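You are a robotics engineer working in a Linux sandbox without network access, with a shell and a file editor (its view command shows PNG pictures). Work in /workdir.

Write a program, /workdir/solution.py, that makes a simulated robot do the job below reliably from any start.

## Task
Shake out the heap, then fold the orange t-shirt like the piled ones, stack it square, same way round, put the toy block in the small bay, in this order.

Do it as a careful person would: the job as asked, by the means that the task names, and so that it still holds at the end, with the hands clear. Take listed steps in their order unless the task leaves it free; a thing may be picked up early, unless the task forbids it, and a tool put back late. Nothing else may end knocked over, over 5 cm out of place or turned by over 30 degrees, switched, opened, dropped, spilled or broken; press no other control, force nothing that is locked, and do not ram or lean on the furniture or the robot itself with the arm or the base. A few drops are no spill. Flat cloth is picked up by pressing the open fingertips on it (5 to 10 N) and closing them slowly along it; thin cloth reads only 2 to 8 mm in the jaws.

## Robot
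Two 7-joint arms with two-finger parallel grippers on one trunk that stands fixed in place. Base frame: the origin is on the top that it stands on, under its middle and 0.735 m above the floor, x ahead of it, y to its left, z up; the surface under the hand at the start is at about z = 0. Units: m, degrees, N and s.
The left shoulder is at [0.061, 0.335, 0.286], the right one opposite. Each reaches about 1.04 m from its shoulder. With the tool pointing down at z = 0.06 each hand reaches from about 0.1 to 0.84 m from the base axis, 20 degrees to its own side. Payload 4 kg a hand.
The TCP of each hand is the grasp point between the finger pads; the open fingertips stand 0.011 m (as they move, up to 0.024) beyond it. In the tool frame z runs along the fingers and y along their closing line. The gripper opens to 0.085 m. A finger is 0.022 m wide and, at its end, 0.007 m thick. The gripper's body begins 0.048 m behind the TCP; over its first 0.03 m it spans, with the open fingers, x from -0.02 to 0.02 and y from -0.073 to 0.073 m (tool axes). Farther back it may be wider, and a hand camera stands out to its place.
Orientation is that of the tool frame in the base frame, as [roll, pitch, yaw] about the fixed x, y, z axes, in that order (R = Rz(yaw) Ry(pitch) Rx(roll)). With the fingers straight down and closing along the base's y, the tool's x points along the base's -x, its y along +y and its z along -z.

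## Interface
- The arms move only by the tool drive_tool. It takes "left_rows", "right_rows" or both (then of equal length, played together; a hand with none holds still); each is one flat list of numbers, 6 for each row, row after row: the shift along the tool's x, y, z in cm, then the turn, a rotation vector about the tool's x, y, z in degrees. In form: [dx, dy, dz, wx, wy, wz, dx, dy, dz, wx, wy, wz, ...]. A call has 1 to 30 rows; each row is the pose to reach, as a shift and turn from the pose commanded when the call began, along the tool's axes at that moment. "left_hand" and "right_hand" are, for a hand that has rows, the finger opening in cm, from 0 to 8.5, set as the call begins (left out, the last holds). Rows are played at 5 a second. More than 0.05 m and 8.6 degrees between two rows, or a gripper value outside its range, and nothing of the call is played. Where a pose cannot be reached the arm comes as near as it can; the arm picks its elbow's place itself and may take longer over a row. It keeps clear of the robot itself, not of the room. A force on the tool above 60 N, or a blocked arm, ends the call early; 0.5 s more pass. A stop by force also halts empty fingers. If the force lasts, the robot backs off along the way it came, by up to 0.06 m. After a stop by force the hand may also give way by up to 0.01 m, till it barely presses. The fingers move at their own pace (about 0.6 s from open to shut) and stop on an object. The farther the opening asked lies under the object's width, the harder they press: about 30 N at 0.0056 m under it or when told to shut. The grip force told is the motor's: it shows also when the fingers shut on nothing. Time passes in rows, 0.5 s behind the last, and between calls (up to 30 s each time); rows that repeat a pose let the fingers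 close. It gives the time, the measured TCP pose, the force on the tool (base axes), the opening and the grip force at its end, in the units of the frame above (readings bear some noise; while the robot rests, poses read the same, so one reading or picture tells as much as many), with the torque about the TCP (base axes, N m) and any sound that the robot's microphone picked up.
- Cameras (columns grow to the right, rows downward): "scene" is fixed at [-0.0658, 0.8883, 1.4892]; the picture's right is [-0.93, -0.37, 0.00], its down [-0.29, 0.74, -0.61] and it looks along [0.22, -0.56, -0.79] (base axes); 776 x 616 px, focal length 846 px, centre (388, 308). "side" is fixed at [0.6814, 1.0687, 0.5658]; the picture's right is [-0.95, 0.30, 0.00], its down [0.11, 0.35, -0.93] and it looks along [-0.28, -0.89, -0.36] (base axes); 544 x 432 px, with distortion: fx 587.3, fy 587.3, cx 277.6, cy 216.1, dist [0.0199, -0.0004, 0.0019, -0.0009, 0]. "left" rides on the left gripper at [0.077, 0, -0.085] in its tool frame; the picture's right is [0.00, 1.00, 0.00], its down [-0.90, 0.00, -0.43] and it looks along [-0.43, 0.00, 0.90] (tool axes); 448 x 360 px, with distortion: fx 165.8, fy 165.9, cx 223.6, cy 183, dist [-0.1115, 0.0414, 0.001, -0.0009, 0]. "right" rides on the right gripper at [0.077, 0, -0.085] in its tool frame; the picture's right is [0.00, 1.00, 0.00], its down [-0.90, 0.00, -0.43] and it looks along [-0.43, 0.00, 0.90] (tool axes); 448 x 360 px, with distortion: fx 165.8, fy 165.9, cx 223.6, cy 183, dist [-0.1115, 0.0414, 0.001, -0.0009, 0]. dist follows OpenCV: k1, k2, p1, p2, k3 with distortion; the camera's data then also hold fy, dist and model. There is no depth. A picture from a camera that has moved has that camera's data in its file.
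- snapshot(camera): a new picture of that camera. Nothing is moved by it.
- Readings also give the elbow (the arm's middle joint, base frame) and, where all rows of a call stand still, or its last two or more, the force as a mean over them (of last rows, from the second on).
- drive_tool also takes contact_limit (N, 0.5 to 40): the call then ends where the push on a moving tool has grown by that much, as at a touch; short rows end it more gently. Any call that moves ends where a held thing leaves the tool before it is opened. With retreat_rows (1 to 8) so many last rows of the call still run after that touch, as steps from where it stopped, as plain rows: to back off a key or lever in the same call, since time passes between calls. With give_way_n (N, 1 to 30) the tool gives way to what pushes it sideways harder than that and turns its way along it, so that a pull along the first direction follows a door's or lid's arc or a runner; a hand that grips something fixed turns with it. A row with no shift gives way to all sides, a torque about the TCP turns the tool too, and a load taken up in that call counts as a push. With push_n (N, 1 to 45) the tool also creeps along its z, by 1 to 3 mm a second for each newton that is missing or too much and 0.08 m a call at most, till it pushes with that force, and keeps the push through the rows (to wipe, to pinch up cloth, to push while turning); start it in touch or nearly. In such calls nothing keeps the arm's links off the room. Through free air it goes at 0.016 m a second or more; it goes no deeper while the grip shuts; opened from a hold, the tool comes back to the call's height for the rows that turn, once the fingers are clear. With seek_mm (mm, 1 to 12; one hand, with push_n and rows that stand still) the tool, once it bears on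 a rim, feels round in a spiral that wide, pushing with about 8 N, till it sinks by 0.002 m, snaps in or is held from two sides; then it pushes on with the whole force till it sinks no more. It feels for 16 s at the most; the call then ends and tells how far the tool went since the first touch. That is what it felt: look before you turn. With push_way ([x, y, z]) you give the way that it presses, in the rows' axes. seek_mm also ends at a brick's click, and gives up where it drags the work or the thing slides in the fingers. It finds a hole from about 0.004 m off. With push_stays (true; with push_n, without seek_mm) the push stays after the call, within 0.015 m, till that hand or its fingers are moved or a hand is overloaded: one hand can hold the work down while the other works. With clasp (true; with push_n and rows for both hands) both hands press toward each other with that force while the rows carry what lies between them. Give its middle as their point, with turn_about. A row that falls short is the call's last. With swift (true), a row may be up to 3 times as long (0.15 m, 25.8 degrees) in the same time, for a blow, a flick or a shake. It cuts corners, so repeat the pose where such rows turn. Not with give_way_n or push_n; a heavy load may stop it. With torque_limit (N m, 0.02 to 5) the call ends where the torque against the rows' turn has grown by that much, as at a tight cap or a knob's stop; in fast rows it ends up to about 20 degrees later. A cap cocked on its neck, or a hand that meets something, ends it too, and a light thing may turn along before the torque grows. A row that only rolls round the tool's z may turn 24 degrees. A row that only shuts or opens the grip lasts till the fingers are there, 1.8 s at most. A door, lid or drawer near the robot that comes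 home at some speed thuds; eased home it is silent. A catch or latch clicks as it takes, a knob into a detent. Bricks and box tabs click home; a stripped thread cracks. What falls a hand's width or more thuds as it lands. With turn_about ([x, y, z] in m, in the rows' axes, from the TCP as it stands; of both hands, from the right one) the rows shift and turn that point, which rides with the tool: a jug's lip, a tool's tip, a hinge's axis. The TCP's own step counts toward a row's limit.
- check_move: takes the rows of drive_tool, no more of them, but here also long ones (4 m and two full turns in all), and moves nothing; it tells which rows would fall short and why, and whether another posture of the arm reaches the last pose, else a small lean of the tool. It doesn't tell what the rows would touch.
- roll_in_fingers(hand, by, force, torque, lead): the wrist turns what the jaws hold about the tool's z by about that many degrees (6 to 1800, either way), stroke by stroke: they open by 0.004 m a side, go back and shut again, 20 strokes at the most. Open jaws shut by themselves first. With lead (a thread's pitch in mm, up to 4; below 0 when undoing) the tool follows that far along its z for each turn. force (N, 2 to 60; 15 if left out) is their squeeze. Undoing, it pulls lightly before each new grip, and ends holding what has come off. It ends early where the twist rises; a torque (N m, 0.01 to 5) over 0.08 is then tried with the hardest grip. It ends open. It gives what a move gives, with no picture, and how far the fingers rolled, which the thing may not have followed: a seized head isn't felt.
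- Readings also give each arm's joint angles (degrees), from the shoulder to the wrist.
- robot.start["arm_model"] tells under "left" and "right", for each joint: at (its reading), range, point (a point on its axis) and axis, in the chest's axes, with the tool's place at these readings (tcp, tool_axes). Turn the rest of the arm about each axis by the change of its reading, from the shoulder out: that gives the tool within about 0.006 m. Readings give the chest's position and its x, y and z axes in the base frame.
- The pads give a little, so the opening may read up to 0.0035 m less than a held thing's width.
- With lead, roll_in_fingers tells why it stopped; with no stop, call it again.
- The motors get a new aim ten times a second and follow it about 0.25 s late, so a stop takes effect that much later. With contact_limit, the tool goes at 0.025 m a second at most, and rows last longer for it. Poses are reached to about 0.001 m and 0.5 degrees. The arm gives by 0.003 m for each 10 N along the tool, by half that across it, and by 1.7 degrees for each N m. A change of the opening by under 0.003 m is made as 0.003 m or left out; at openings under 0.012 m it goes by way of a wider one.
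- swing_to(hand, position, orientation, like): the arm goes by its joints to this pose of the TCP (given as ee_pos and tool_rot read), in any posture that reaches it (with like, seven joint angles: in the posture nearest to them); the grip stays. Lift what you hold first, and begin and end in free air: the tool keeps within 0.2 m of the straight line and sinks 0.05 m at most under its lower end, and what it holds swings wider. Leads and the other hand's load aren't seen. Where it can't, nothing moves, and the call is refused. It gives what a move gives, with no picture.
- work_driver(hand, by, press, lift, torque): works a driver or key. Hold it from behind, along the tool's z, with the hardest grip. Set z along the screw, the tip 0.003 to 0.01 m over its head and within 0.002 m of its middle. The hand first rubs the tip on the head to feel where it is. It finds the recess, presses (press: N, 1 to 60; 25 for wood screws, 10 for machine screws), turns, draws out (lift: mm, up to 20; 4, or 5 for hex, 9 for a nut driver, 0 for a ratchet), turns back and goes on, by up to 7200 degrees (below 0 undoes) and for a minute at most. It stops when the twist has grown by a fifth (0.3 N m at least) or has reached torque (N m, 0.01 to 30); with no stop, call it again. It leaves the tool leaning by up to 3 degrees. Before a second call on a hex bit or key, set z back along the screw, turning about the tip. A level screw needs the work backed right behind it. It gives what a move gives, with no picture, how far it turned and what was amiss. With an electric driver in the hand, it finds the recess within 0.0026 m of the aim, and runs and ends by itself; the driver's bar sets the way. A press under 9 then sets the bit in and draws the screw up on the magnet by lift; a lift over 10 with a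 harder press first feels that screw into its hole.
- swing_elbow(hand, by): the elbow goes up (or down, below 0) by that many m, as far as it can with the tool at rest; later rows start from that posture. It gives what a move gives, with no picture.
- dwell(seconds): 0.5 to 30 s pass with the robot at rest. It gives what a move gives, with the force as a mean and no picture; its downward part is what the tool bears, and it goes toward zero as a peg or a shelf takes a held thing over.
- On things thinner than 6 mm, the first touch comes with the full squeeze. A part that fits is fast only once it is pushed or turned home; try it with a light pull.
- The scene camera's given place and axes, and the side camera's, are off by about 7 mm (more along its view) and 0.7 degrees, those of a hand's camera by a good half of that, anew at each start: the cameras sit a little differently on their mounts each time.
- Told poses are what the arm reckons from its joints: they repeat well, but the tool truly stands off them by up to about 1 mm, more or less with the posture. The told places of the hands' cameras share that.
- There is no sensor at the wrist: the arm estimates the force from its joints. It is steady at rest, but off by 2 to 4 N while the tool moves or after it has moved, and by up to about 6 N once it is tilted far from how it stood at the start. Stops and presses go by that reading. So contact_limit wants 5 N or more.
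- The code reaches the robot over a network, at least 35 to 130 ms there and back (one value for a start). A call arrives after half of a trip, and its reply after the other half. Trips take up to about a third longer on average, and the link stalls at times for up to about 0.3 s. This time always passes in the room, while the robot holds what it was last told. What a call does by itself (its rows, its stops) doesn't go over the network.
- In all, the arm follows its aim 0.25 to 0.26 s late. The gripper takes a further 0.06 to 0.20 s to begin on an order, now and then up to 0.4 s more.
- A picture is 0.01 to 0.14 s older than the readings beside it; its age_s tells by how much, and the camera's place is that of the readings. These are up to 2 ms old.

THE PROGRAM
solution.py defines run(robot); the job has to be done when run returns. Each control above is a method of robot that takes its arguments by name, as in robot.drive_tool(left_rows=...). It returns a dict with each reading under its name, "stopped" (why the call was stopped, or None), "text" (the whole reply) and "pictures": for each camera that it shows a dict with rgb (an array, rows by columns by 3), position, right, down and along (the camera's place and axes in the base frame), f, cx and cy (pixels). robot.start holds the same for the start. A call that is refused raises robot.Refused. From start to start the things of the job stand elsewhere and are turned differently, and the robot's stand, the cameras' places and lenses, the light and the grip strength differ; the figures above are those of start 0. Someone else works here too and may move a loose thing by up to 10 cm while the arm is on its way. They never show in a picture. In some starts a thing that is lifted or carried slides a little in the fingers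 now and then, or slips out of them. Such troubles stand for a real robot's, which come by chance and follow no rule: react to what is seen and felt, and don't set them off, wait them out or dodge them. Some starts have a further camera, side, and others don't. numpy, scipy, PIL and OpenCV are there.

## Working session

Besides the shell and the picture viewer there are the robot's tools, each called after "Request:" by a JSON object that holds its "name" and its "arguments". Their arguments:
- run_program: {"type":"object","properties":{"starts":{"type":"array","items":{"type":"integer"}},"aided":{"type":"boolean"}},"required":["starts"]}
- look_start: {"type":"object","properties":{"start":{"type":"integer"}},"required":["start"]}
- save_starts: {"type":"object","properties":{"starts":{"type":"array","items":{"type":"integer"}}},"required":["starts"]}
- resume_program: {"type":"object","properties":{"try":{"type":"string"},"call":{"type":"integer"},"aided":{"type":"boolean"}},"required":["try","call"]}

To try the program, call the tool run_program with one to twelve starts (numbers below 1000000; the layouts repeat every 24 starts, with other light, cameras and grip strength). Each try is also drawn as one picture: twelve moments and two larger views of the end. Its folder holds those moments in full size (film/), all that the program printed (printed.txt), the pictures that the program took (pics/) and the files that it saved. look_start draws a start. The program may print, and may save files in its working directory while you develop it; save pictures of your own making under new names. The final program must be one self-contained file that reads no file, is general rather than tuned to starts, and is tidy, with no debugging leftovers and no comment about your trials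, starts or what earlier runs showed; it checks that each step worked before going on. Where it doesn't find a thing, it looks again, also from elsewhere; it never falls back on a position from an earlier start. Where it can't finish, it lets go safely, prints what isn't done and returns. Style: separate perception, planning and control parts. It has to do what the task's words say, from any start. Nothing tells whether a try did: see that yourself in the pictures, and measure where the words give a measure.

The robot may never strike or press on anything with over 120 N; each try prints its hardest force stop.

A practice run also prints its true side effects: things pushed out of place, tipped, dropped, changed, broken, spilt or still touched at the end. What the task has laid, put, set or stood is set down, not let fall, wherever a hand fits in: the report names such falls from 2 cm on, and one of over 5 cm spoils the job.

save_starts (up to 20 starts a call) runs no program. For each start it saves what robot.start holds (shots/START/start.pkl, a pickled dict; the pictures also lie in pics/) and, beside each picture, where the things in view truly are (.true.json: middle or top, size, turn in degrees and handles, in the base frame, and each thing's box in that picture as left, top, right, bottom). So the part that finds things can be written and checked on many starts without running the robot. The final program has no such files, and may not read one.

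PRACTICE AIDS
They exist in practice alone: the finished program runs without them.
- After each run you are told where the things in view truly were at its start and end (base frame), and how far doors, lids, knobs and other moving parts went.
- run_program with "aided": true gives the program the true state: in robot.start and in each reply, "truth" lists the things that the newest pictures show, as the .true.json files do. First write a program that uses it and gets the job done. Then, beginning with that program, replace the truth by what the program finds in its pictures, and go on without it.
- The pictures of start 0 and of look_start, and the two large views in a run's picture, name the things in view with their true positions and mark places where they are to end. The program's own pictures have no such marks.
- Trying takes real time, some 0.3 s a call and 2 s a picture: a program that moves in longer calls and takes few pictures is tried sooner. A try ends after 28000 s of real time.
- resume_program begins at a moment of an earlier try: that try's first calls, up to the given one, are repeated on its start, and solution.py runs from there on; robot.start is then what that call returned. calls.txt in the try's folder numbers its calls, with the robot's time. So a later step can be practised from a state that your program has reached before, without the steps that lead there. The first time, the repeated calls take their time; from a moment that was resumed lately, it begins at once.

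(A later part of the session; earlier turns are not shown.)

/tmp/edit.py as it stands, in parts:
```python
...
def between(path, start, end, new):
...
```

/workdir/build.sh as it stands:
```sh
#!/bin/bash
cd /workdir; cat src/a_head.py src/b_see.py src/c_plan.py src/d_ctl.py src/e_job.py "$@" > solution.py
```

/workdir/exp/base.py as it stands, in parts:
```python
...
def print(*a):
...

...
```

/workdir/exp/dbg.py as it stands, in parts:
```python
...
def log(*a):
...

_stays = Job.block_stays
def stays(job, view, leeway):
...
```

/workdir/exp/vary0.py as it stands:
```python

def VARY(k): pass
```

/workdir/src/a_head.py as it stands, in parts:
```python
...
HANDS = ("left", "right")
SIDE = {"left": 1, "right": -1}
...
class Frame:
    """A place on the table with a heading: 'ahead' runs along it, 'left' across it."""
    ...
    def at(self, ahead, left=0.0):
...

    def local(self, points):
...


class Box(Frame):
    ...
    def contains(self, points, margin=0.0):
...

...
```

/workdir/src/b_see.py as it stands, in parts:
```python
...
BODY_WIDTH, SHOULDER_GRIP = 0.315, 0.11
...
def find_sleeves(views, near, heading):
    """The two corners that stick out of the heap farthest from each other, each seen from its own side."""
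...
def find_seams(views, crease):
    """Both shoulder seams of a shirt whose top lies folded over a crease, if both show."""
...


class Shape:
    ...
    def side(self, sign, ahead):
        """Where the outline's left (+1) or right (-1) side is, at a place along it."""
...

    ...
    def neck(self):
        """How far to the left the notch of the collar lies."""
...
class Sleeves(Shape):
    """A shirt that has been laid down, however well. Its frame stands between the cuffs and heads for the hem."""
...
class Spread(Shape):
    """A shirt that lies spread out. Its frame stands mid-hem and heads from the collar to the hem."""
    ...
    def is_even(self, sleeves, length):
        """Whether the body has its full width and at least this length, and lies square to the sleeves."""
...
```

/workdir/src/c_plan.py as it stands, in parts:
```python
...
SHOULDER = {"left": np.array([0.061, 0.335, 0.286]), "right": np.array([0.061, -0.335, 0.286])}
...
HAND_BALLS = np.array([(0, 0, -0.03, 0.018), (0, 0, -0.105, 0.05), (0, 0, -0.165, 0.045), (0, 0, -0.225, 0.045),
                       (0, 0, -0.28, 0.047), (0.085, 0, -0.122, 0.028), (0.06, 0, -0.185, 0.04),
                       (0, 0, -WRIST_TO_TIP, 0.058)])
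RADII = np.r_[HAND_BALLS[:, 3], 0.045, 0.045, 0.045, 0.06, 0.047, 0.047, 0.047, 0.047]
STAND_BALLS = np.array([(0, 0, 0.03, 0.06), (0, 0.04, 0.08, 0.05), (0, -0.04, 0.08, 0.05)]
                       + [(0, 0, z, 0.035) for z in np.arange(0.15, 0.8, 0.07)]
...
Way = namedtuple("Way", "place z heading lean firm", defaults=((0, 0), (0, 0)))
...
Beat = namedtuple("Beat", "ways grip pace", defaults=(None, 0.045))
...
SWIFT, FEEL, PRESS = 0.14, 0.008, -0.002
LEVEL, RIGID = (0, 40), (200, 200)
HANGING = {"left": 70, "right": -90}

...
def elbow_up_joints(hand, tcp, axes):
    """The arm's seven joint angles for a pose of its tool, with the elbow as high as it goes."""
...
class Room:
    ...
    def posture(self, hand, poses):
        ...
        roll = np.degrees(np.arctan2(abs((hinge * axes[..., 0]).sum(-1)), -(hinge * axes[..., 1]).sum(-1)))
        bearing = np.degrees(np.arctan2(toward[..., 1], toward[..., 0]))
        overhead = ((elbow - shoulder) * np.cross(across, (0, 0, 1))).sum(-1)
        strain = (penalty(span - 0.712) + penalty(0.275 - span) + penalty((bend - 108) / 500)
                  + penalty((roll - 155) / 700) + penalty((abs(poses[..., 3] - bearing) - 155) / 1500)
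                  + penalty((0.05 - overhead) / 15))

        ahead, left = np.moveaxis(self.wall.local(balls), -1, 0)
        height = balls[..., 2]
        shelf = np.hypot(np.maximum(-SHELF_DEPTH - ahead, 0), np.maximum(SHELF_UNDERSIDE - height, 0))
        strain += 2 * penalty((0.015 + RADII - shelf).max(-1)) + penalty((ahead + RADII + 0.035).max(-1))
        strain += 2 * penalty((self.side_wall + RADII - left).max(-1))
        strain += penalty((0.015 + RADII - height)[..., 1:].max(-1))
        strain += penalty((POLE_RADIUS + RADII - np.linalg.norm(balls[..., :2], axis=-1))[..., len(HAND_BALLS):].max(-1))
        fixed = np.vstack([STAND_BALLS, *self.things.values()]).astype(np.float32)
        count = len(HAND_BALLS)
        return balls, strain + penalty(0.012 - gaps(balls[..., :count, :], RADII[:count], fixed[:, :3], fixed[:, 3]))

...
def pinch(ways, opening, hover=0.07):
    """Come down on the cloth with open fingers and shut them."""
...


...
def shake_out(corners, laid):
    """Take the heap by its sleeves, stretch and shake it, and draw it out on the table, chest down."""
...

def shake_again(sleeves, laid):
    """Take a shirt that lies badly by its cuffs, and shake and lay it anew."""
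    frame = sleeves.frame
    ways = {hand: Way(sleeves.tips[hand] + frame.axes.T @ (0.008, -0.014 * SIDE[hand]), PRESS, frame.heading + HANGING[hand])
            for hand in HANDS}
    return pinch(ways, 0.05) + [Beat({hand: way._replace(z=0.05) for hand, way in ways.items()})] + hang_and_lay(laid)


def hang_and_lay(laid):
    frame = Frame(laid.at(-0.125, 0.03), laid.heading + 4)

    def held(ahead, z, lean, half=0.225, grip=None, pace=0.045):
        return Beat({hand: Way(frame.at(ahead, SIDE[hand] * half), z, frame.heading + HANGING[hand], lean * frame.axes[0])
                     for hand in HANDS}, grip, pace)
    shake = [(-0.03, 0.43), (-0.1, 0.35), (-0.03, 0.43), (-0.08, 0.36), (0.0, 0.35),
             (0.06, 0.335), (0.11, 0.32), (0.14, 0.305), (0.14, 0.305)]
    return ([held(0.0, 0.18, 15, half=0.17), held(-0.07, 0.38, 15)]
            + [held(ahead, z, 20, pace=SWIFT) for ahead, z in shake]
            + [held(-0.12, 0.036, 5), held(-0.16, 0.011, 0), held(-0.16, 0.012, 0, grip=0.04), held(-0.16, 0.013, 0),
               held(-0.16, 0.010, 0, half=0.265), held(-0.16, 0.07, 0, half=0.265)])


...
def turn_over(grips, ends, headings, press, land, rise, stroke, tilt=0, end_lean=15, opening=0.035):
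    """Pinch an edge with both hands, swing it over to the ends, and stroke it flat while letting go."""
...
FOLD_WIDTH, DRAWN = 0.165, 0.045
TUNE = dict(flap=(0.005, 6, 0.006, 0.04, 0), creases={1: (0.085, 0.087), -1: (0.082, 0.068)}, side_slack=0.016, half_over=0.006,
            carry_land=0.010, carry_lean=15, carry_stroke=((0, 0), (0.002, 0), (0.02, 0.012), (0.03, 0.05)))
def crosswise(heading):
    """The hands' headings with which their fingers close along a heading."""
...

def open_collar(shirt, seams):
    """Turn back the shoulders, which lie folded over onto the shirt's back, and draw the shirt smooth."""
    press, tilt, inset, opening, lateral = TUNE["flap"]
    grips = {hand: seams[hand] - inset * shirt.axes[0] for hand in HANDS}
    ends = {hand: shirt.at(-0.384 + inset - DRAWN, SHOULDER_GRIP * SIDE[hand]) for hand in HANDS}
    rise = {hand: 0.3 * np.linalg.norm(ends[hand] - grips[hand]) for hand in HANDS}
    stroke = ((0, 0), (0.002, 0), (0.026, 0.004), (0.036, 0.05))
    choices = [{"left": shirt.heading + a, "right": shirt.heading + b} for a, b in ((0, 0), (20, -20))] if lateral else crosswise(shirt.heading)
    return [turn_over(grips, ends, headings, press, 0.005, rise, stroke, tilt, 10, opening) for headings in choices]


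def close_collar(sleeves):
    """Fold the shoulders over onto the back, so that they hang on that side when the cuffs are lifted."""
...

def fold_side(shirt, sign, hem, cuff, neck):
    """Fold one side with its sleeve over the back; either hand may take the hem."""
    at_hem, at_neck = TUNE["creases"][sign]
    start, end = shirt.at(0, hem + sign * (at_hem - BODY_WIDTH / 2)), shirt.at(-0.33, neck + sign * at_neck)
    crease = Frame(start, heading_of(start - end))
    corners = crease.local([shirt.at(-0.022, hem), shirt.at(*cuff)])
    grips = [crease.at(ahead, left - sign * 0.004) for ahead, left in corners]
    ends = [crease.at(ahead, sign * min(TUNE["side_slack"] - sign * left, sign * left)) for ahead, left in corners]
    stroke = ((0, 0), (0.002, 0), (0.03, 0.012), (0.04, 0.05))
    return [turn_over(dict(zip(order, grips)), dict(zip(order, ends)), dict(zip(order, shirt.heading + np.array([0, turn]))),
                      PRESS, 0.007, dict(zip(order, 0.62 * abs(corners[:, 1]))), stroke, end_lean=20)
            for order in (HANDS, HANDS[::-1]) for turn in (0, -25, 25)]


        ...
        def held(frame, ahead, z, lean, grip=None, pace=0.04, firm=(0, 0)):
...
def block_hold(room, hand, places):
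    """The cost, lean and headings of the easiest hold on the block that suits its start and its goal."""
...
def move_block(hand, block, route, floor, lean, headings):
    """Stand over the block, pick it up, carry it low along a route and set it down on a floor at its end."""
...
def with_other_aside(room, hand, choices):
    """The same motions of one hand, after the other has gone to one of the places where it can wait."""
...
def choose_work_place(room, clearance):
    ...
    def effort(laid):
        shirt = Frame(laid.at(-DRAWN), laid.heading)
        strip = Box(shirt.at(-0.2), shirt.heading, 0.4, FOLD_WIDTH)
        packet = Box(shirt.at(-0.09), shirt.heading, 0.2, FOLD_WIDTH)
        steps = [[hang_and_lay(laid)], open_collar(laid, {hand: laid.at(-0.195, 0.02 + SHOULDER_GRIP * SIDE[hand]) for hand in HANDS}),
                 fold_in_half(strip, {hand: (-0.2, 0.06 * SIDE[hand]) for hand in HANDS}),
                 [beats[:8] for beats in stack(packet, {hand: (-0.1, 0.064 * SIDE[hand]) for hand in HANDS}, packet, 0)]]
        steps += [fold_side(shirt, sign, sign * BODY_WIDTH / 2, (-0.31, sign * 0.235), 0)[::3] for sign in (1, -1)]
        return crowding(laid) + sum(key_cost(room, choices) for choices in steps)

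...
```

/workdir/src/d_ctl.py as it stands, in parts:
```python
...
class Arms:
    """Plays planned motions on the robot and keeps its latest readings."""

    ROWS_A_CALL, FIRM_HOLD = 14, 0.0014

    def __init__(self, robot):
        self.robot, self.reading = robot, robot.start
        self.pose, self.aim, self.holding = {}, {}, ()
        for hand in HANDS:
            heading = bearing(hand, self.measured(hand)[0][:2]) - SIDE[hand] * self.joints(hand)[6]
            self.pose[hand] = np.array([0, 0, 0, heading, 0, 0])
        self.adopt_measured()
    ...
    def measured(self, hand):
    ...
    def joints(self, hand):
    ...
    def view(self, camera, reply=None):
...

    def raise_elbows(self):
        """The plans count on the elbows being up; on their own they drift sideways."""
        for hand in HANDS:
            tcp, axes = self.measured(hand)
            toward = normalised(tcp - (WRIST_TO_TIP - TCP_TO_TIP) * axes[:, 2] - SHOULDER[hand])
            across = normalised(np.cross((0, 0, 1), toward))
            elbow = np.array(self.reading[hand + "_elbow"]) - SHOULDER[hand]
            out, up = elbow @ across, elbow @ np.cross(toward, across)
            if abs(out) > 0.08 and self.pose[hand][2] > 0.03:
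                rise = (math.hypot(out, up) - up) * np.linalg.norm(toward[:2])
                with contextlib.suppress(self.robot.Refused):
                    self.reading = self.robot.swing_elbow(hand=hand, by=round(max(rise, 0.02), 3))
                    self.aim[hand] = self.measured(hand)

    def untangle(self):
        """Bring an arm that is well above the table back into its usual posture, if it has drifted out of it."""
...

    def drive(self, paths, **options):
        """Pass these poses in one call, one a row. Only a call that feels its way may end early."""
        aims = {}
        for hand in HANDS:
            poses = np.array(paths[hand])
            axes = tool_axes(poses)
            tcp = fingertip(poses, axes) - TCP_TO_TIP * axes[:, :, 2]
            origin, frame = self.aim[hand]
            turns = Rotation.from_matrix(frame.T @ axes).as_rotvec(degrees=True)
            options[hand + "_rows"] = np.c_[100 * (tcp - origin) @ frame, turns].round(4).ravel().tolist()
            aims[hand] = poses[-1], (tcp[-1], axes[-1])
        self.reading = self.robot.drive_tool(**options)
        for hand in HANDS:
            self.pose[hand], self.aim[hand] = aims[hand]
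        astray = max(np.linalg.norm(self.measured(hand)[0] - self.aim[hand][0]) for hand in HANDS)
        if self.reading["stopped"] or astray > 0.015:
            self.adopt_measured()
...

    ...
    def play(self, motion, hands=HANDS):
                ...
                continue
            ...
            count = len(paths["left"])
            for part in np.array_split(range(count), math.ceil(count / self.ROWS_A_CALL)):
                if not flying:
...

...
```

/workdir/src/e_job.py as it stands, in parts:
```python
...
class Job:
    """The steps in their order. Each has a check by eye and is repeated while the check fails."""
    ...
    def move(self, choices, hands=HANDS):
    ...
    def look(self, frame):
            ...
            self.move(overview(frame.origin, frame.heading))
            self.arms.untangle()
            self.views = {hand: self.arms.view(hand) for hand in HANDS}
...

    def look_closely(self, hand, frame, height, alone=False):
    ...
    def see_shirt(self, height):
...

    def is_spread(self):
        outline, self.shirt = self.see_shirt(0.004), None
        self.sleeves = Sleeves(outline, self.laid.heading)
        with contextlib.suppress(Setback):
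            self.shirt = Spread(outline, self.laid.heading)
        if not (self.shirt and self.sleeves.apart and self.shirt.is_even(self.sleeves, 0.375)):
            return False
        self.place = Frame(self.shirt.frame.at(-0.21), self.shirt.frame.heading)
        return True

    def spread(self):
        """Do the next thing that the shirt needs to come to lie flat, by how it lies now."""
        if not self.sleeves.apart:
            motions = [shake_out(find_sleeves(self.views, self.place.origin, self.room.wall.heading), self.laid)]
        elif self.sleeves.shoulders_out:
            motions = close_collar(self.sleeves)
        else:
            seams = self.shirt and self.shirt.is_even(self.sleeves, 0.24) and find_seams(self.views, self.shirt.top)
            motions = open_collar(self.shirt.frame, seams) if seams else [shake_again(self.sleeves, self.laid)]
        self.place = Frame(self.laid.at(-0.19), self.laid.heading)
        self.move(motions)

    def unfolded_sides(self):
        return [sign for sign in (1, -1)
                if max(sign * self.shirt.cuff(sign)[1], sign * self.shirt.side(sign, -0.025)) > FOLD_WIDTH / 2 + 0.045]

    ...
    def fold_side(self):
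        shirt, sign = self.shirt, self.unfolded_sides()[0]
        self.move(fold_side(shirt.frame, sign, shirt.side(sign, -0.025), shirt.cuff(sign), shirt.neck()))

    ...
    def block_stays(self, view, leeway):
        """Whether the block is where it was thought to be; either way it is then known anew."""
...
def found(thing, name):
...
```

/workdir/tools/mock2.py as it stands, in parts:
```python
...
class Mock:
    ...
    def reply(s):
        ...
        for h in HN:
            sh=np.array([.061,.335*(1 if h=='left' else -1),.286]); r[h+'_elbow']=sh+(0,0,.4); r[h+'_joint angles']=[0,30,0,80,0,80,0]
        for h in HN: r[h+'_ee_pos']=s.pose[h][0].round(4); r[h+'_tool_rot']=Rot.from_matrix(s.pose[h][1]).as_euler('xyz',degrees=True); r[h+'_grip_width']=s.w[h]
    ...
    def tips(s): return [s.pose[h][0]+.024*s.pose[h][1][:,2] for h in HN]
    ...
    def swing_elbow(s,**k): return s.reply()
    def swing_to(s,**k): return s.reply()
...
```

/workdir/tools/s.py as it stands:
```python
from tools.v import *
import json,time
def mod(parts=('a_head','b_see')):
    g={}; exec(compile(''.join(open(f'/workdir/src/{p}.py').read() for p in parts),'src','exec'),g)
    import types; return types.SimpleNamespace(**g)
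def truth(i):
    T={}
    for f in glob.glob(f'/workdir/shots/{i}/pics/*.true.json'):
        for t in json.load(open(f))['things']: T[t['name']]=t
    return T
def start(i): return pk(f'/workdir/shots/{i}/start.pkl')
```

```bash
cd /workdir && cat > /tmp/e3.py <<'EOF'
import sys; sys.path.insert(0,'/tmp'); from edit import *
B,C,D,E=('/workdir/src/%s.py'%n for n in ('b_see','c_plan','d_ctl','e_job'))
between(E,'    def is_spread','    def unfolded_sides','''    def is_spread(self):
        outline, self.shirt = self.see_shirt(0.004), None
        self.sleeves = Sleeves(outline, self.laid.heading)
        with contextlib.suppress(Setback):
            self.shirt = Spread(outline, self.laid.heading)
        if not (self.shirt and self.sleeves.apart and self.shirt.is_even(self.sleeves, 0.375)):
            return False
        self.place = Frame(self.shirt.frame.at(-0.21), self.shirt.frame.heading)
        return True

    def spread(self):
        """Do the next thing that the shirt needs to come to lie flat, by how it lies now."""
        if self.sleeves.apart and self.sleeves.shoulders_out:
            self.move(close_collar(self.sleeves))
            self.sleeves, self.shirt = Sleeves(self.see_shirt(0.004), self.laid.heading), None
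        seams = self.shirt and self.shirt.is_even(self.sleeves, 0.24) and find_seams(self.views, self.shirt.top)
        if not self.sleeves.apart:
            motions = [shake_out(find_sleeves(self.views, self.place.origin, self.room.wall.heading), self.laid)]
        else:
            motions = open_collar(self.shirt.frame, seams) if seams else [shake_again(self.sleeves, self.laid, self.tray)]
        self.place = Frame(self.laid.at(-0.19), self.laid.heading)
        self.move(motions)

''')
between(C,'def shake_again','def hang_and_lay','''def shake_again(sleeves, laid, tray):
    """Take a shirt that lies badly by its cuffs, or farther in where the tray is near, and shake and lay it anew."""
    ways, half = {}, HANG_WIDTH / 2
    for hand in HANDS:
        cuff = Frame(sleeves.tips[hand], sleeves.frame.heading)
        inset = min((0, 0.015, 0.03, 0.045), key=lambda inset: tray.contains(cuff.at(0.008, -SIDE[hand] * inset), 0.025))
        ways[hand] = Way(cuff.at(0.008, -SIDE[hand] * (0.014 + inset)), PRESS, cuff.heading + HANGING[hand])
        half -= inset / 2
    return pinch(ways, 0.05) + [Beat({hand: way._replace(z=0.05) for hand, way in ways.items()})] + hang_and_lay(laid, half)


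''')
sub(C,'def hang_and_lay(laid):','def hang_and_lay(laid, taut=HANG_WIDTH / 2):')
sub(C,'def held(ahead, z, lean, half=0.225, grip=None, pace=0.045):','def held(ahead, z, lean, half=taut, grip=None, pace=0.045):')
sub(C,'held(-0.16, 0.010, 0, half=0.265), held(-0.16, 0.07, 0, half=0.265)])','held(-0.16, 0.010, 0, half=taut + 0.04), held(-0.16, 0.07, 0, half=taut + 0.04)])')
sub(C,'HANGING = {"left": 70, "right": -90}','HANGING, HANG_WIDTH = {"left": 70, "right": -90}, 0.45')
sub(C,'''    press, tilt, inset, opening, lateral = TUNE["flap"]''','''    press, tilt, inset, opening = TUNE["flap"]''')
sub(C,'''    choices = [{"left": shirt.heading + a, "right": shirt.heading + b} for a, b in ((0, 0), (20, -20))] if lateral else crosswise(shirt.heading)
    return [turn_over(grips, ends, headings, press, 0.005, rise, stroke, tilt, 10, opening) for headings in choices]''',
'''    return [turn_over(grips, ends, headings, press, 0.005, rise, stroke, tilt, 10, opening) for headings in crosswise(shirt.heading)]''')
sub(C,'flap=(0.005, 6, 0.006, 0.04, 0),','flap=(0.006, 0, 0.018, 0.03),')
# elbow drift allowance
sub(C,'''        height = balls[..., 2]
''','''        ahead, height = ahead + abs(across[..., :2] @ self.wall.axes[0])[..., None] * SWAY, balls[..., 2]
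''')
sub(C,'''STAND_BALLS = ''','''SWAY = 0.035 * np.r_[np.zeros(len(HAND_BALLS)), 0.25, 0.5, 0.75, 1, 0.8, 0.6, 0.4, 0.2]
STAND_BALLS = ''')
between(D,'    def raise_elbows','    def drive(','''    def raise_elbows(self, untangle=False):
        """The plans count on the elbows being up; on their own they drift sideways, and a wrist may flip over."""
        for hand in HANDS:
            tcp, axes = self.aim[hand]
            usual = np.clip(elbow_up_joints(hand, tcp, axes), -172, 172)
            drift = Frame(SHOULDER[hand], -SIDE[hand] * usual[0]).local(self.reading[hand + "_elbow"])[1]
            tangled = abs(usual - self.joints(hand)).max() > 70
            if (untangle and tangled) or (abs(drift) > self.DRIFT and not tangled and self.pose[hand][2] > 0.035):
                with contextlib.suppress(self.robot.Refused):
                    self.reading = self.robot.swing_to(hand=hand, position=tcp.tolist(), like=usual.tolist(),
                                                       orientation=Rotation.from_matrix(axes).as_euler("xyz", degrees=True).tolist())
            elif abs(drift) > 2 * self.DRIFT and self.pose[hand][2] > 0.035:
                with contextlib.suppress(self.robot.Refused):
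                    self.reading = self.robot.swing_elbow(hand=hand, by=0.2)
                    self.aim[hand] = self.measured(hand)

''')
sub(D,'ROWS_A_CALL, FIRM_HOLD = 14, 0.0014','ROWS_A_CALL, FIRM_HOLD, DRIFT = 10, 0.0014, 0.05')
sub(D,'''            for part in np.array_split(range(count), math.ceil(count / self.ROWS_A_CALL)):''','''            for part in np.array_split(range(count), math.ceil(count / (14 if "swift" in options else self.ROWS_A_CALL))):''')
s=open(E).read().replace('self.arms.untangle()','self.arms.raise_elbows(untangle=True)'); open(E,'w').write(s)
# crease reference
sub(E,'fold_side(shirt.frame, sign, shirt.side(sign, -0.025), shirt.cuff(sign), shirt.neck())','fold_side(shirt.frame, sign, shirt.side(sign, -0.025), shirt.side(sign, -0.1), shirt.cuff(sign), shirt.neck())')
sub(C,'def fold_side(shirt, sign, hem, cuff, neck):','def fold_side(shirt, sign, hem, waist, cuff, neck):')
sub(C,'shirt.at(0, hem + sign * (at_hem - BODY_WIDTH / 2))','shirt.at(0, waist + sign * (at_hem - BODY_WIDTH / 2))')
sub(C,'fold_side(shirt, sign, sign * BODY_WIDTH / 2, (-0.31, sign * 0.235), 0)','fold_side(shirt, sign, sign * BODY_WIDTH / 2, sign * BODY_WIDTH / 2, (-0.31, sign * 0.235), 0)')
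W='/workdir/exp/dbg.py'
sub(W,"_stays = Job.block_stays","""_drive = Arms.drive
def drive(arms, paths, **o):
    _drive(arms, paths, **o); log('      off', *(np.round(1000 * (arms.measured(h)[0] - arms.aim[h][0]), 1) for h in HANDS))
Arms.drive = drive

_stays = Job.block_stays""")
EOF
python /tmp/e3.py; sed -i "s/r\[h+'_elbow'\]=sh+(0,0,.4); r\[h+'_joint angles'\]=\[0,30,0,80,0,80,0\]/r[h+'_elbow']=sh+(0,0,.4); r[h+'_joint angles']=[0,30,0,80,0,80,0]/" tools/mock2.py
./build.sh exp/dbg.py exp/vary0.py; python -m tools.mock2 $(seq 0 11) > /tmp/m1.txt & python -m tools.mock2 $(seq 12 23) > /tmp/m2.txt; wait; grep -hv '^The shirt' /tmp/m1.txt /tmp/m2.txt
```

```text
0 ['laid [0.652 0.125] 24.0 pile true [ 0.415 -0.418] 8.0 '] half:10.1 [] t=179 15s
1 ['laid [ 0.622 -0.025] -30.0 pile true [ 0.399 -0.337] 14.0 '] stack:6.0 [] t=183 15s
2 ['laid [0.622 0.165] 30.0 pile true [ 0.372 -0.479] 9.0 ']  [] t=185 15s
3 ['laid [0.616 0.321] 42.0 pile true [ 0.39  -0.246] 23.0 '] half:2.2 [] t=178 15s
4 ['laid [0.636 0.361] 42.0 pile true [ 0.417 -0.256] 15.0 ']  [] t=179 15s
5 ['laid [0.622 0.225] 30.0 pile true [ 0.421 -0.347] -20.0 ']  [] t=174 15s
6 ['laid [0.68  0.105] 18.0 pile true [ 0.427 -0.45 ] -1.0 '] half:5.2 [] t=157 14s
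7 ['laid [0.516 0.216] 42.0 pile true [ 0.563 -0.292] 50.0 '] heap:15.5 side:1.7 s5:1.6 block:2.3 [] t=178 16s
8 ['laid [0.561 0.196] 48.0 pile true [ 0.357 -0.4  ] 10.0 '] heap:1.8 [] t=186 15s
9 ['laid [ 0.662 -0.065] -30.0 pile true [ 0.414 -0.36 ] 0.0 '] stack:2.3 [] t=180 15s
10 ['laid [0.583 0.41 ] 54.0 pile true [ 0.38  -0.205] 3.0 '] stack:5.7 [] t=182 16s
11 ['laid [ 0.652 -0.045] -24.0 pile true [ 0.381 -0.353] -4.0 ']  [] t=174 15s
12 ['laid [0.7   0.145] 18.0 pile true [ 0.384 -0.362] -13.0 ']  [] t=178 15s
Stopped at putting the block in the small bay: it does not look right. Not done: putting the block in the small bay
13 ['laid [ 0.7   -0.125] -18.0 pile true [ 0.401 -0.48 ] -17.0 '] half:3.1 [] t=273 18s
14 ['laid [0.632 0.225] 24.0 pile true [ 0.375 -0.329] -12.0 ']  [] t=179 15s
15 ['laid [ 0.652 -0.065] -24.0 pile true [ 0.413 -0.359] -1.0 ']  [] t=178 15s
16 ['laid [0.601 0.416] 48.0 pile true [ 0.384 -0.187] 19.0 ']  [] t=180 15s
17 ['laid [0.602 0.065] 30.0 pile true [ 0.345 -0.562] -2.0 ']  [] t=179 15s
18 ['laid [0.63  0.223] 36.0 pile true [ 0.446 -0.336] -11.0 ']  [] t=173 15s
19 ['laid [0.622 0.165] 30.0 pile true [ 0.36  -0.419] 6.0 ']  [] t=182 15s
20 ['laid [0.61  0.103] 36.0 pile true [ 0.437 -0.561] 4.0 ']  [] t=174 15s
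21 ['laid [ 0.652 -0.06 ] -24.0 pile true [ 0.375 -0.385] 22.0 '] block:3.6 [] t=180 15s
22 ['laid [0.622 0.145] 30.0 pile true [ 0.412 -0.45 ] 11.0 ']  [] t=177 15s
23 ['laid [0.596 0.436] 42.0 pile true [ 0.342 -0.122] -7.0 '] heap:1.7 half:6.2 stack:18.0 [] t=177 15s
```

```bash
cd /workdir && grep -E '^= (stays|survey|is_tidy)' /tmp/mock_start13/log.txt | cut -c1-200 | head -12
```

```text
= survey None cal [-0.899  2.073  3.317] [-0.29  -5.088 -6.751] wall [ 0.886 -0.269] 0.3 side -0.695 block [0.388 0.255] 68.2 0.036 x 0.039 pile [ 0.401 -0.488] -16.9 0.205 x 0.171 tray [ 0.372 -0.478
= is_tidy False cpu 0.0
= stays True [0.388 0.255] 68.2 0.036 x 0.039 -> [0.396 0.253] 72.6 0.041 x 0.041 true [0.389, 0.256, 0.02] -108.0
= stays False [0.396 0.253] 72.6 0.041 x 0.041 -> [0.382 0.258] 71.6 0.041 x 0.041 true [0.389, 0.256, 0.02] -108.0
= is_tidy False cpu 0.0
= stays True [0.382 0.258] 71.6 0.041 x 0.041 -> [0.396 0.253] 71.6 0.041 x 0.041 true [0.389, 0.256, 0.02] -108.0
= stays False [0.396 0.253] 71.6 0.041 x 0.041 -> [0.383 0.258] 71.6 0.041 x 0.041 true [0.389, 0.256, 0.02] -108.0
= is_tidy False cpu 0.0
= stays True [0.383 0.258] 71.6 0.041 x 0.041 -> [0.396 0.253] 71.6 0.041 x 0.041 true [0.389, 0.256, 0.02] -108.0
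= stays False [0.396 0.253] 71.6 0.041 x 0.041 -> [0.383 0.258] 71.6 0.041 x 0.041 true [0.389, 0.256, 0.02] -108.0
= is_tidy False cpu 0.0
= stays True [0.383 0.258] 71.6 0.041 x 0.041 -> [0.396 0.252] 74.1 0.042 x 0.041 true [0.389, 0.256, 0.02] -108.0
```

```bash
cd /workdir && cat > /tmp/e4.py <<'EOF'
import sys; sys.path.insert(0,'/tmp'); from edit import *
B,C,D,E=('/workdir/src/%s.py'%n for n in ('b_see','c_plan','d_ctl','e_job'))
between(E,'        if self.block_stays(self.look_closely(hand, above','def found(','''        if not self.block_stays(self.look_closely(hand, above, 0.14, alone=True), 0.04):
            return
        for _ in range(2):
            beats = move_block(hand, self.block, route, floor, *block_hold(self.room, hand, [self.block, target])[1:])
            self.move(with_other_aside(self.room, hand, [beats[:1]]), [hand])
            if self.block_stays(self.arms.view(hand), 0.012):
                self.in_bay = target is bay
                self.move(with_other_aside(self.room, hand, [beats]), [hand])
                self.block = target
                return


''')
EOF
python /tmp/e4.py
cat > exp/vary17.py <<'EOF'

def VARY(k):
    TUNE['flap'] = ((0.006, 0, 0.018, 0.03), (0.006, 0, 0.014, 0.026), (0.006, -6, 0.016, 0.03))[k % 3]
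    TUNE['creases'] = ({1: (0.085, 0.087), -1: (0.082, 0.068)}, {1: (0.087, 0.087), -1: (0.086, 0.072)})[k // 6]
EOF
./build.sh exp/dbg.py exp/vary17.py; python -m tools.mock2 13 | cut -c1-200; python -c "
L=[7,1,2,4,6,8,23,10,13,15,17,20]
print([1440+24*k+l for k,l in enumerate(L)])"
```

```text
The shirt is folded and stacked, and the block is in the small bay.
13 ['laid [ 0.7   -0.125] -18.0 pile true [ 0.401 -0.48 ] -17.0 '] half:3.1 [] t=165 14s
[1447, 1465, 1490, 1516, 1542, 1568, 1607, 1618, 1645, 1671, 1697, 1724]
```

Request:
{"name": "run_program", "arguments": {"starts": [1447,1465,1490,1516,1542,1568,1607,1618,1645,1671,1697,1724], "aided": true}}

```text
start 1447: the program ran to its end; ended at 353 s after 153 calls; force stops 1, the hardest at 68 N; side effects: none; picture: runs/017_start1447/film.png
truly, at the start (base frame, m): orange t-shirt middle [0.48, 0.159, 0.032], its own corners (two of the hem, then the upper outer ends) [[0.435, 0.093, 0.001], [0.473, 0.156, 0.001], [0.588, 0.137, 0.001], [0.386, 0.163, 0.001]], the middle of its top edge [0.55, 0.211, 0.005], 21% lying open; toy block middle [0.02, 0.149, 0.02], turned -25.0 degrees; small bay top [0.453, -0.422, 0.005], turned -41.0 degrees; folded teal t-shirt middle [0.563, -0.292, 0.036], turned -40.0 degrees; folded blue t-shirt middle [0.576, -0.285, 0.015], turned -43.0 degrees; memory tray middle [0.545, -0.318, 0.009], turned -41.0 degrees; packet of paper clips middle [0.532, 0.352, 0.021], turned -42.0 degrees
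truly, at the end (base frame, m): orange t-shirt middle [0.565, -0.298, 0.06], its own corners (two of the hem, then the upper outer ends) [[0.595, -0.259, 0.059], [0.656, -0.291, 0.052], [0.639, -0.226, 0.049], [0.623, -0.287, 0.069]], the middle of its top edge [0.634, -0.2, 0.047], 29% lying open; toy block middle [0.457, -0.42, 0.025], turned 55.0 degrees; small bay top [0.453, -0.422, 0.005], turned -41.0 degrees; folded teal t-shirt middle [0.563, -0.292, 0.036], turned -40.0 degrees; memory tray middle [0.545, -0.318, 0.009], turned -41.0 degrees; folded blue t-shirt middle [0.576, -0.285, 0.015], turned -43.0 degrees
The shirt is folded and stacked, and the block is in the small bay.

start 1465: the program ran to its end; ended at 259 s after 126 calls; force stops 0; side effects: none; picture: runs/017_start1465/film.png
truly, at the start (base frame, m): orange t-shirt middle [0.698, 0.218, 0.032], its own corners (two of the hem, then the upper outer ends) [[0.62, 0.207, 0.001], [0.691, 0.221, 0.001], [0.755, 0.123, 0.001], [0.638, 0.29, 0.001]], the middle of its top edge [0.784, 0.201, 0.005], 20% lying open; toy block middle [0.369, 0.419, 0.02], turned -85.0 degrees; small bay top [0.234, -0.377, 0.005], turned -78.0 degrees; folded teal t-shirt middle [0.399, -0.337, 0.036], turned -76.0 degrees; folded blue t-shirt middle [0.413, -0.336, 0.015], turned -79.0 degrees; memory tray middle [0.37, -0.347, 0.009], turned -78.0 degrees; blue towel middle [0.727, -0.267, 0.01], its own corners [[0.596, -0.451, 0.001], [0.817, -0.49, 0.001], [0.802, -0.039, 0.001], [0.628, -0.077, 0.001]], 59% lying open
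truly, at the end (base frame, m): orange t-shirt middle [0.396, -0.337, 0.061], its own corners (two of the hem, then the upper outer ends) [[0.46, -0.309, 0.056], [0.486, -0.352, 0.055], [0.448, -0.346, 0.053], [0.459, -0.37, 0.074]], the middle of its top edge [0.486, -0.307, 0.05], 25% lying open; toy block middle [0.237, -0.381, 0.025], turned 102.0 degrees; small bay top [0.234, -0.377, 0.005], turned -78.0 degrees; folded teal t-shirt middle [0.399, -0.337, 0.036], turned -76.0 degrees; memory tray middle [0.37, -0.347, 0.009], turned -78.0 degrees; folded blue t-shirt middle [0.413, -0.336, 0.015], turned -79.0 degrees
The shirt is folded and stacked, and the block is in the small bay.

start 1490: the program ran to its end; ended at 296 s after 134 calls; force stops 0; side effects: none; picture: runs/017_start1490/film.png
truly, at the start (base frame, m): orange t-shirt middle [0.666, 0.065, 0.032], its own corners (two of the hem, then the upper outer ends) [[0.588, 0.055, 0.001], [0.659, 0.068, 0.001], [0.722, -0.031, 0.001], [0.606, 0.137, 0.001]], the middle of its top edge [0.752, 0.048, 0.005], 21% lying open; toy block middle [0.301, 0.299, 0.02], turned -73.0 degrees; small bay top [0.204, -0.505, 0.005], turned -83.0 degrees; folded teal t-shirt middle [0.372, -0.479, 0.036], turned -81.0 degrees; folded blue t-shirt middle [0.386, -0.48, 0.015], turned -84.0 degrees; blue towel middle [0.677, -0.417, 0.01], its own corners [[0.546, -0.601, 0.001], [0.767, -0.64, 0.001], [0.752, -0.189, 0.001], [0.578, -0.227, 0.001]], 59% lying open; memory tray middle [0.342, -0.487, 0.009], turned -83.0 degrees; packet of drawing pins middle [0.825, -0.266, 0.021], turned -87.0 degrees
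truly, at the end (base frame, m): orange t-shirt middle [0.376, -0.478, 0.061], its own corners (two of the hem, then the upper outer ends) [[0.447, -0.435, 0.056], [0.46, -0.502, 0.051], [0.417, -0.53, 0.056], [0.447, -0.488, 0.074]], the middle of its top edge [0.471, -0.451, 0.048], 27% lying open; toy block middle [0.208, -0.508, 0.025], turned 8.0 degrees; small bay top [0.204, -0.505, 0.005], turned -83.0 degrees; folded teal t-shirt middle [0.372, -0.479, 0.036], turned -81.0 degrees; memory tray middle [0.342, -0.487, 0.009], turned -83.0 degrees; folded blue t-shirt middle [0.386, -0.48, 0.015], turned -84.0 degrees
The shirt is folded and stacked, and the block is in the small bay.

start 1516: the program ran to its end; ended at 235 s after 116 calls; force stops 0; side effects: none; picture: runs/017_start1516/film.png
truly, at the start (base frame, m): orange t-shirt middle [0.723, 0.197, 0.032], its own corners (two of the hem, then the upper outer ends) [[0.643, 0.199, 0.001], [0.716, 0.201, 0.001], [0.763, 0.094, 0.001], [0.675, 0.278, 0.001]], the middle of its top edge [0.804, 0.167, 0.005], 21% lying open; toy block middle [0.382, 0.432, 0.02], turned -116.0 degrees; small bay top [0.252, -0.299, 0.005], turned -76.0 degrees; folded teal t-shirt middle [0.417, -0.256, 0.036], turned -75.0 degrees; folded blue t-shirt middle [0.43, -0.254, 0.015], turned -78.0 degrees; memory tray middle [0.387, -0.266, 0.009], turned -76.0 degrees; blue towel middle [0.727, -0.267, 0.01], its own corners [[0.596, -0.451, 0.001], [0.817, -0.49, 0.001], [0.802, -0.039, 0.001], [0.628, -0.077, 0.001]], 59% lying open
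truly, at the end (base frame, m): orange t-shirt middle [0.412, -0.256, 0.06], its own corners (two of the hem, then the upper outer ends) [[0.473, -0.194, 0.056], [0.485, -0.247, 0.062], [0.435, -0.292, 0.055], [0.488, -0.271, 0.073]], the middle of its top edge [0.524, -0.25, 0.048], 27% lying open; toy block middle [0.254, -0.301, 0.025], turned -167.0 degrees; small bay top [0.252, -0.299, 0.005], turned -76.0 degrees; folded teal t-shirt middle [0.417, -0.256, 0.036], turned -75.0 degrees; memory tray middle [0.387, -0.266, 0.009], turned -76.0 degrees; folded blue t-shirt middle [0.43, -0.254, 0.015], turned -78.0 degrees
The shirt is folded and stacked, and the block is in the small bay.

start 1542: the program ran to its end; ended at 246 s after 129 calls; force stops 1, the hardest at 65 N; side effects: none; picture: runs/017_start1542/film.png
truly, at the start (base frame, m): orange t-shirt middle [0.631, -0.012, 0.032], its own corners (two of the hem, then the upper outer ends) [[0.552, -0.016, 0.001], [0.624, -0.008, 0.001], [0.681, -0.11, 0.001], [0.576, 0.065, 0.001]], the middle of its top edge [0.715, -0.034, 0.005], 20% lying open; toy block middle [0.385, 0.291, 0.02], turned -67.0 degrees; small bay top [0.257, -0.448, 0.005], turned -92.0 degrees; folded teal t-shirt middle [0.427, -0.45, 0.036], turned -91.0 degrees; folded blue t-shirt middle [0.437, -0.459, 0.015], turned -93.0 degrees; memory tray middle [0.396, -0.452, 0.009], turned -92.0 degrees; blue towel middle [0.727, -0.417, 0.01], its own corners [[0.596, -0.601, 0.001], [0.817, -0.64, 0.001], [0.802, -0.189, 0.001], [0.628, -0.227, 0.001]], 59% lying open
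truly, at the end (base frame, m): orange t-shirt middle [0.423, -0.45, 0.061], its own corners (two of the hem, then the upper outer ends) [[0.504, -0.445, 0.064], [0.511, -0.471, 0.058], [0.453, -0.439, 0.054], [0.461, -0.503, 0.073]], the middle of its top edge [0.526, -0.453, 0.048], 26% lying open; toy block middle [0.259, -0.449, 0.025], turned -2.0 degrees; small bay top [0.257, -0.448, 0.005], turned -92.0 degrees; folded teal t-shirt middle [0.427, -0.45, 0.036], turned -91.0 degrees; memory tray middle [0.396, -0.452, 0.009], turned -92.0 degrees; folded blue t-shirt middle [0.437, -0.459, 0.015], turned -93.0 degrees
The shirt is folded and stacked, and the block is in the small bay.

start 1568: the program ran to its end; ended at 374 s after 184 calls; force stops 0; side effects: none; picture: runs/017_start1568/film.png
truly, at the start (base frame, m): orange t-shirt middle [0.581, 0.02, 0.032], its own corners (two of the hem, then the upper outer ends) [[0.507, -0.01, 0.001], [0.573, 0.021, 0.001], [0.659, -0.058, 0.001], [0.504, 0.075, 0.001]], the middle of its top edge [0.668, 0.025, 0.005], 21% lying open; toy block middle [0.314, 0.282, 0.02], turned -72.0 degrees; small bay top [0.189, -0.429, 0.005], turned -81.0 degrees; folded teal t-shirt middle [0.357, -0.4, 0.036], turned -80.0 degrees; folded blue t-shirt middle [0.371, -0.4, 0.015], turned -83.0 degrees; memory tray middle [0.327, -0.408, 0.009], turned -81.0 degrees; blue towel middle [0.677, -0.417, 0.01], its own corners [[0.546, -0.601, 0.001], [0.767, -0.64, 0.001], [0.752, -0.189, 0.001], [0.578, -0.227, 0.001]], 59% lying open
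truly, at the end (base frame, m): orange t-shirt middle [0.357, -0.405, 0.059], its own corners (two of the hem, then the upper outer ends) [[0.427, -0.363, 0.058], [0.465, -0.451, 0.052], [0.401, -0.391, 0.052], [0.406, -0.424, 0.063]], the middle of its top edge [0.457, -0.394, 0.049], 28% lying open; toy block middle [0.198, -0.429, 0.025], turned 99.0 degrees; small bay top [0.189, -0.429, 0.005], turned -81.0 degrees; folded teal t-shirt middle [0.357, -0.4, 0.036], turned -80.0 degrees; memory tray middle [0.327, -0.408, 0.009], turned -81.0 degrees; folded blue t-shirt middle [0.371, -0.4, 0.015], turned -83.0 degrees
The shirt is folded and stacked, and the block is in the small bay.

start 1607: the program ran to its end; ended at 234 s after 134 calls; force stops 0; side effects: none; picture: runs/017_start1607/film.png
truly, at the start (base frame, m): orange t-shirt middle [0.597, 0.271, 0.032], its own corners (two of the hem, then the upper outer ends) [[0.518, 0.274, 0.001], [0.59, 0.275, 0.001], [0.637, 0.168, 0.001], [0.549, 0.353, 0.001]], the middle of its top edge [0.678, 0.241, 0.005], 21% lying open; toy block middle [0.302, 0.579, 0.02], turned -81.0 degrees; small bay top [0.173, -0.102, 0.005], turned -98.0 degrees; folded teal t-shirt middle [0.342, -0.122, 0.036], turned -97.0 degrees; folded blue t-shirt middle [0.351, -0.137, 0.015], turned -99.0 degrees; memory tray middle [0.311, -0.121, 0.009], turned -98.0 degrees
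truly, at the end (base frame, m): orange t-shirt middle [0.395, 0.239, 0.006], its own corners (two of the hem, then the upper outer ends) [[0.477, 0.436, 0.013], [0.641, 0.325, 0.002], [0.492, 0.024, 0.014], [0.335, 0.179, 0.005]], the middle of its top edge [0.267, 0.113, 0.002], 77% lying open; toy block middle [0.302, 0.579, 0.02], turned -81.0 degrees; small bay top [0.173, -0.102, 0.005], turned -98.0 degrees
truly, parts that move: brown shipping box front bottom flap turns from 90 (shut) to 0 (open) degrees: 0 at the start, 0 to 0 on the way, 0 at the end
Stopped at folding its sides: the fingers got no firm hold. Not done: folding its sides; folding it in half; stacking it; putting the block in the small bay

start 1618: the program ran to its end; ended at 256 s after 124 calls; force stops 0; side effects: none; picture: runs/017_start1618/film.png
truly, at the start (base frame, m): orange t-shirt middle [0.681, 0.275, 0.032], its own corners (two of the hem, then the upper outer ends) [[0.603, 0.288, 0.001], [0.675, 0.28, 0.001], [0.708, 0.169, 0.001], [0.644, 0.362, 0.001]], the middle of its top edge [0.758, 0.235, 0.005], 21% lying open; toy block middle [0.363, 0.556, 0.02], turned -99.0 degrees; small bay top [0.21, -0.212, 0.005], turned -89.0 degrees; folded teal t-shirt middle [0.38, -0.205, 0.036], turned -87.0 degrees; folded blue t-shirt middle [0.391, -0.211, 0.015], turned -90.0 degrees; memory tray middle [0.349, -0.209, 0.009], turned -89.0 degrees
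truly, at the end (base frame, m): orange t-shirt middle [0.381, -0.212, 0.059], its own corners (two of the hem, then the upper outer ends) [[0.446, -0.168, 0.055], [0.476, -0.237, 0.055], [0.474, -0.202, 0.055], [0.413, -0.231, 0.071]], the middle of its top edge [0.485, -0.233, 0.054], 28% lying open; toy block middle [0.213, -0.212, 0.025], turned -178.0 degrees; small bay top [0.21, -0.212, 0.005], turned -89.0 degrees; folded teal t-shirt middle [0.38, -0.205, 0.036], turned -87.0 degrees; memory tray middle [0.349, -0.209, 0.009], turned -89.0 degrees; folded blue t-shirt middle [0.391, -0.211, 0.015], turned -90.0 degrees; brown shipping box back bottom flap middle [0.011, -0.191, -0.123], turned to 0.0 degrees (shut 90.0, open 0.0); brown shipping box right bottom flap middle [0.015, -0.226, -0.13], turned to -0.0 degrees (shut 90.0, open 0.0); brown shipping box front bottom flap middle [0.011, -0.021, -0.133], turned to 0.0 degrees (shut 90.0, open 0.0); brown shipping box left bottom flap middle [0.015, 0.014, -0.126], turned to 0.0 degrees (shut 90.0, open 0.0)
truly, parts that move: brown shipping box left bottom flap turns from 90 (shut) to 0 (open) degrees: 0 at the start, 0 to 0 on the way, 0 at the end; brown shipping box front bottom flap turns from 90 (shut) to 0 (open) degrees: 0 at the start, 0 to 0 on the way, 0 at the end; brown shipping box back bottom flap turns from 90 (shut) to 0 (open) degrees: 0 at the start, 0 to 0 on the way, 0 at the end; brown shipping box right bottom flap turns from 90 (shut) to 0 (open) degrees: -0 at the start, -0 to -0 on the way, -0 at the end
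The shirt is folded and stacked, and the block is in the small bay.

start 1645: the program ran to its end; ended at 276 s after 136 calls; force stops 0; side effects: none; picture: runs/017_start1645/film.png
truly, at the start (base frame, m): orange t-shirt middle [0.646, -0.011, 0.032], its own corners (two of the hem, then the upper outer ends) [[0.568, 0.003, 0.001], [0.64, -0.006, 0.001], [0.672, -0.118, 0.001], [0.61, 0.077, 0.001]], the middle of its top edge [0.723, -0.051, 0.005], 20% lying open; toy block middle [0.389, 0.256, 0.02], turned -108.0 degrees; small bay top [0.238, -0.431, 0.005], turned -108.0 degrees; folded teal t-shirt middle [0.401, -0.48, 0.036], turned -107.0 degrees; folded blue t-shirt middle [0.407, -0.49, 0.015], turned -109.0 degrees; memory tray middle [0.37, -0.473, 0.009], turned -108.0 degrees
truly, at the end (base frame, m): orange t-shirt middle [0.399, -0.483, 0.062], its own corners (two of the hem, then the upper outer ends) [[0.471, -0.492, 0.059], [0.47, -0.577, 0.056], [0.434, -0.504, 0.051], [0.42, -0.532, 0.081]], the middle of its top edge [0.482, -0.502, 0.054], 24% lying open; toy block middle [0.24, -0.432, 0.025], turned 72.0 degrees; small bay top [0.238, -0.431, 0.005], turned -108.0 degrees; folded teal t-shirt middle [0.401, -0.48, 0.036], turned -107.0 degrees; memory tray middle [0.37, -0.473, 0.009], turned -108.0 degrees; folded blue t-shirt middle [0.407, -0.49, 0.015], turned -109.0 degrees
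truly, parts that move: brown shipping box front bottom flap turns from 90 (shut) to 0 (open) degrees: 0 at the start, 0 to 0 on the way, 0 at the end
The shirt is folded and stacked, and the block is in the small bay.

start 1671: the program ran to its end; ended at 283 s after 130 calls; force stops 0; side effects: none; picture: runs/017_start1671/film.png
truly, at the start (base frame, m): orange t-shirt middle [0.62, 0.034, 0.032], its own corners (two of the hem, then the upper outer ends) [[0.542, 0.021, 0.001], [0.613, 0.037, 0.001], [0.679, -0.059, 0.001], [0.557, 0.104, 0.001]], the middle of its top edge [0.706, 0.02, 0.005], 20% lying open; toy block middle [0.385, 0.367, 0.02], turned -74.0 degrees; small bay top [0.243, -0.357, 0.005], turned -92.0 degrees; folded teal t-shirt middle [0.413, -0.359, 0.036], turned -91.0 degrees; folded blue t-shirt middle [0.424, -0.369, 0.015], turned -93.0 degrees; memory tray middle [0.382, -0.362, 0.009], turned -92.0 degrees
truly, at the end (base frame, m): orange t-shirt middle [0.409, -0.357, 0.061], its own corners (two of the hem, then the upper outer ends) [[0.453, -0.355, 0.056], [0.488, -0.435, 0.051], [0.474, -0.298, 0.048], [0.478, -0.367, 0.058]], the middle of its top edge [0.526, -0.383, 0.048], 28% lying open; toy block middle [0.248, -0.357, 0.025], turned -91.0 degrees; small bay top [0.243, -0.357, 0.005], turned -92.0 degrees; folded teal t-shirt middle [0.413, -0.359, 0.036], turned -91.0 degrees; memory tray middle [0.382, -0.362, 0.009], turned -92.0 degrees; folded blue t-shirt middle [0.424, -0.369, 0.015], turned -93.0 degrees; brown shipping box back bottom flap middle [0.011, -0.391, -0.123], turned to 0.0 degrees (shut 90.0, open 0.0)
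truly, parts that move: brown shipping box left bottom flap turns from 90 (shut) to 0 (open) degrees: 0 at the start, 0 to 0 on the way, 0 at the end; brown shipping box front bottom flap turns from 90 (shut) to 0 (open) degrees: 0 at the start, 0 to 0 on the way, 0 at the end; brown shipping box back bottom flap turns from 90 (shut) to 0 (open) degrees: 0 at the start, 0 to 0 on the way, 0 at the end
The shirt is folded and stacked, and the block is in the small bay.

start 1697: the program ran to its end; ended at 322 s after 147 calls; force stops 0; side effects: none; picture: runs/017_start1697/film.png
truly, at the start (base frame, m): orange t-shirt middle [0.63, 0.015, 0.032], its own corners (two of the hem, then the upper outer ends) [[0.556, -0.015, 0.001], [0.622, 0.016, 0.001], [0.709, -0.062, 0.001], [0.553, 0.07, 0.001]], the middle of its top edge [0.716, 0.021, 0.005], 21% lying open; toy block middle [0.336, 0.238, 0.02], turned -86.0 degrees; small bay top [0.175, -0.555, 0.005], turned -93.0 degrees; folded teal t-shirt middle [0.345, -0.562, 0.036], turned -92.0 degrees; blue towel middle [0.677, -0.467, 0.01], its own corners [[0.546, -0.651, 0.001], [0.767, -0.69, 0.001], [0.752, -0.239, 0.001], [0.578, -0.277, 0.001]], 59% lying open; folded blue t-shirt middle [0.355, -0.573, 0.015], turned -95.0 degrees; memory tray middle [0.314, -0.564, 0.009], turned -93.0 degrees
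truly, at the end (base frame, m): orange t-shirt middle [0.343, -0.559, 0.06], its own corners (two of the hem, then the upper outer ends) [[0.426, -0.534, 0.057], [0.43, -0.585, 0.055], [0.392, -0.546, 0.063], [0.392, -0.604, 0.07]], the middle of its top edge [0.444, -0.554, 0.049], 26% lying open; toy block middle [0.179, -0.556, 0.025], turned 176.0 degrees; small bay top [0.175, -0.555, 0.005], turned -93.0 degrees; folded teal t-shirt middle [0.345, -0.562, 0.036], turned -92.0 degrees; memory tray middle [0.314, -0.564, 0.009], turned -93.0 degrees; folded blue t-shirt middle [0.355, -0.573, 0.015], turned -95.0 degrees
The shirt is folded and stacked, and the block is in the small bay.

start 1724: the program ran to its end; ended at 265 s after 128 calls; force stops 0; side effects: none; picture: runs/017_start1724/film.png
truly, at the start (base frame, m): orange t-shirt middle [0.633, 0.013, 0.032], its own corners (two of the hem, then the upper outer ends) [[0.555, 0.001, 0.001], [0.626, 0.016, 0.001], [0.691, -0.081, 0.001], [0.572, 0.084, 0.001]], the middle of its top edge [0.719, -0.003, 0.005], 20% lying open; toy block middle [0.387, 0.272, 0.02], turned -116.0 degrees; small bay top [0.267, -0.573, 0.005], turned -87.0 degrees; folded teal t-shirt middle [0.437, -0.561, 0.036], turned -86.0 degrees; folded blue t-shirt middle [0.451, -0.566, 0.015], turned -89.0 degrees; memory tray middle [0.406, -0.566, 0.009], turned -87.0 degrees; blue towel middle [0.727, -0.417, 0.01], its own corners [[0.596, -0.601, 0.001], [0.817, -0.64, 0.001], [0.802, -0.189, 0.001], [0.628, -0.227, 0.001]], 59% lying open
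truly, at the end (base frame, m): orange t-shirt middle [0.439, -0.562, 0.06], its own corners (two of the hem, then the upper outer ends) [[0.517, -0.545, 0.055], [0.534, -0.615, 0.055], [0.521, -0.538, 0.063], [0.478, -0.603, 0.07]], the middle of its top edge [0.538, -0.552, 0.05], 27% lying open; toy block middle [0.27, -0.572, 0.025], turned -177.0 degrees; small bay top [0.267, -0.573, 0.005], turned -87.0 degrees; folded teal t-shirt middle [0.437, -0.561, 0.036], turned -86.0 degrees; memory tray middle [0.406, -0.566, 0.009], turned -87.0 degrees; folded blue t-shirt middle [0.451, -0.566, 0.015], turned -89.0 degrees
The shirt is folded and stacked, and the block is in the small bay.
```

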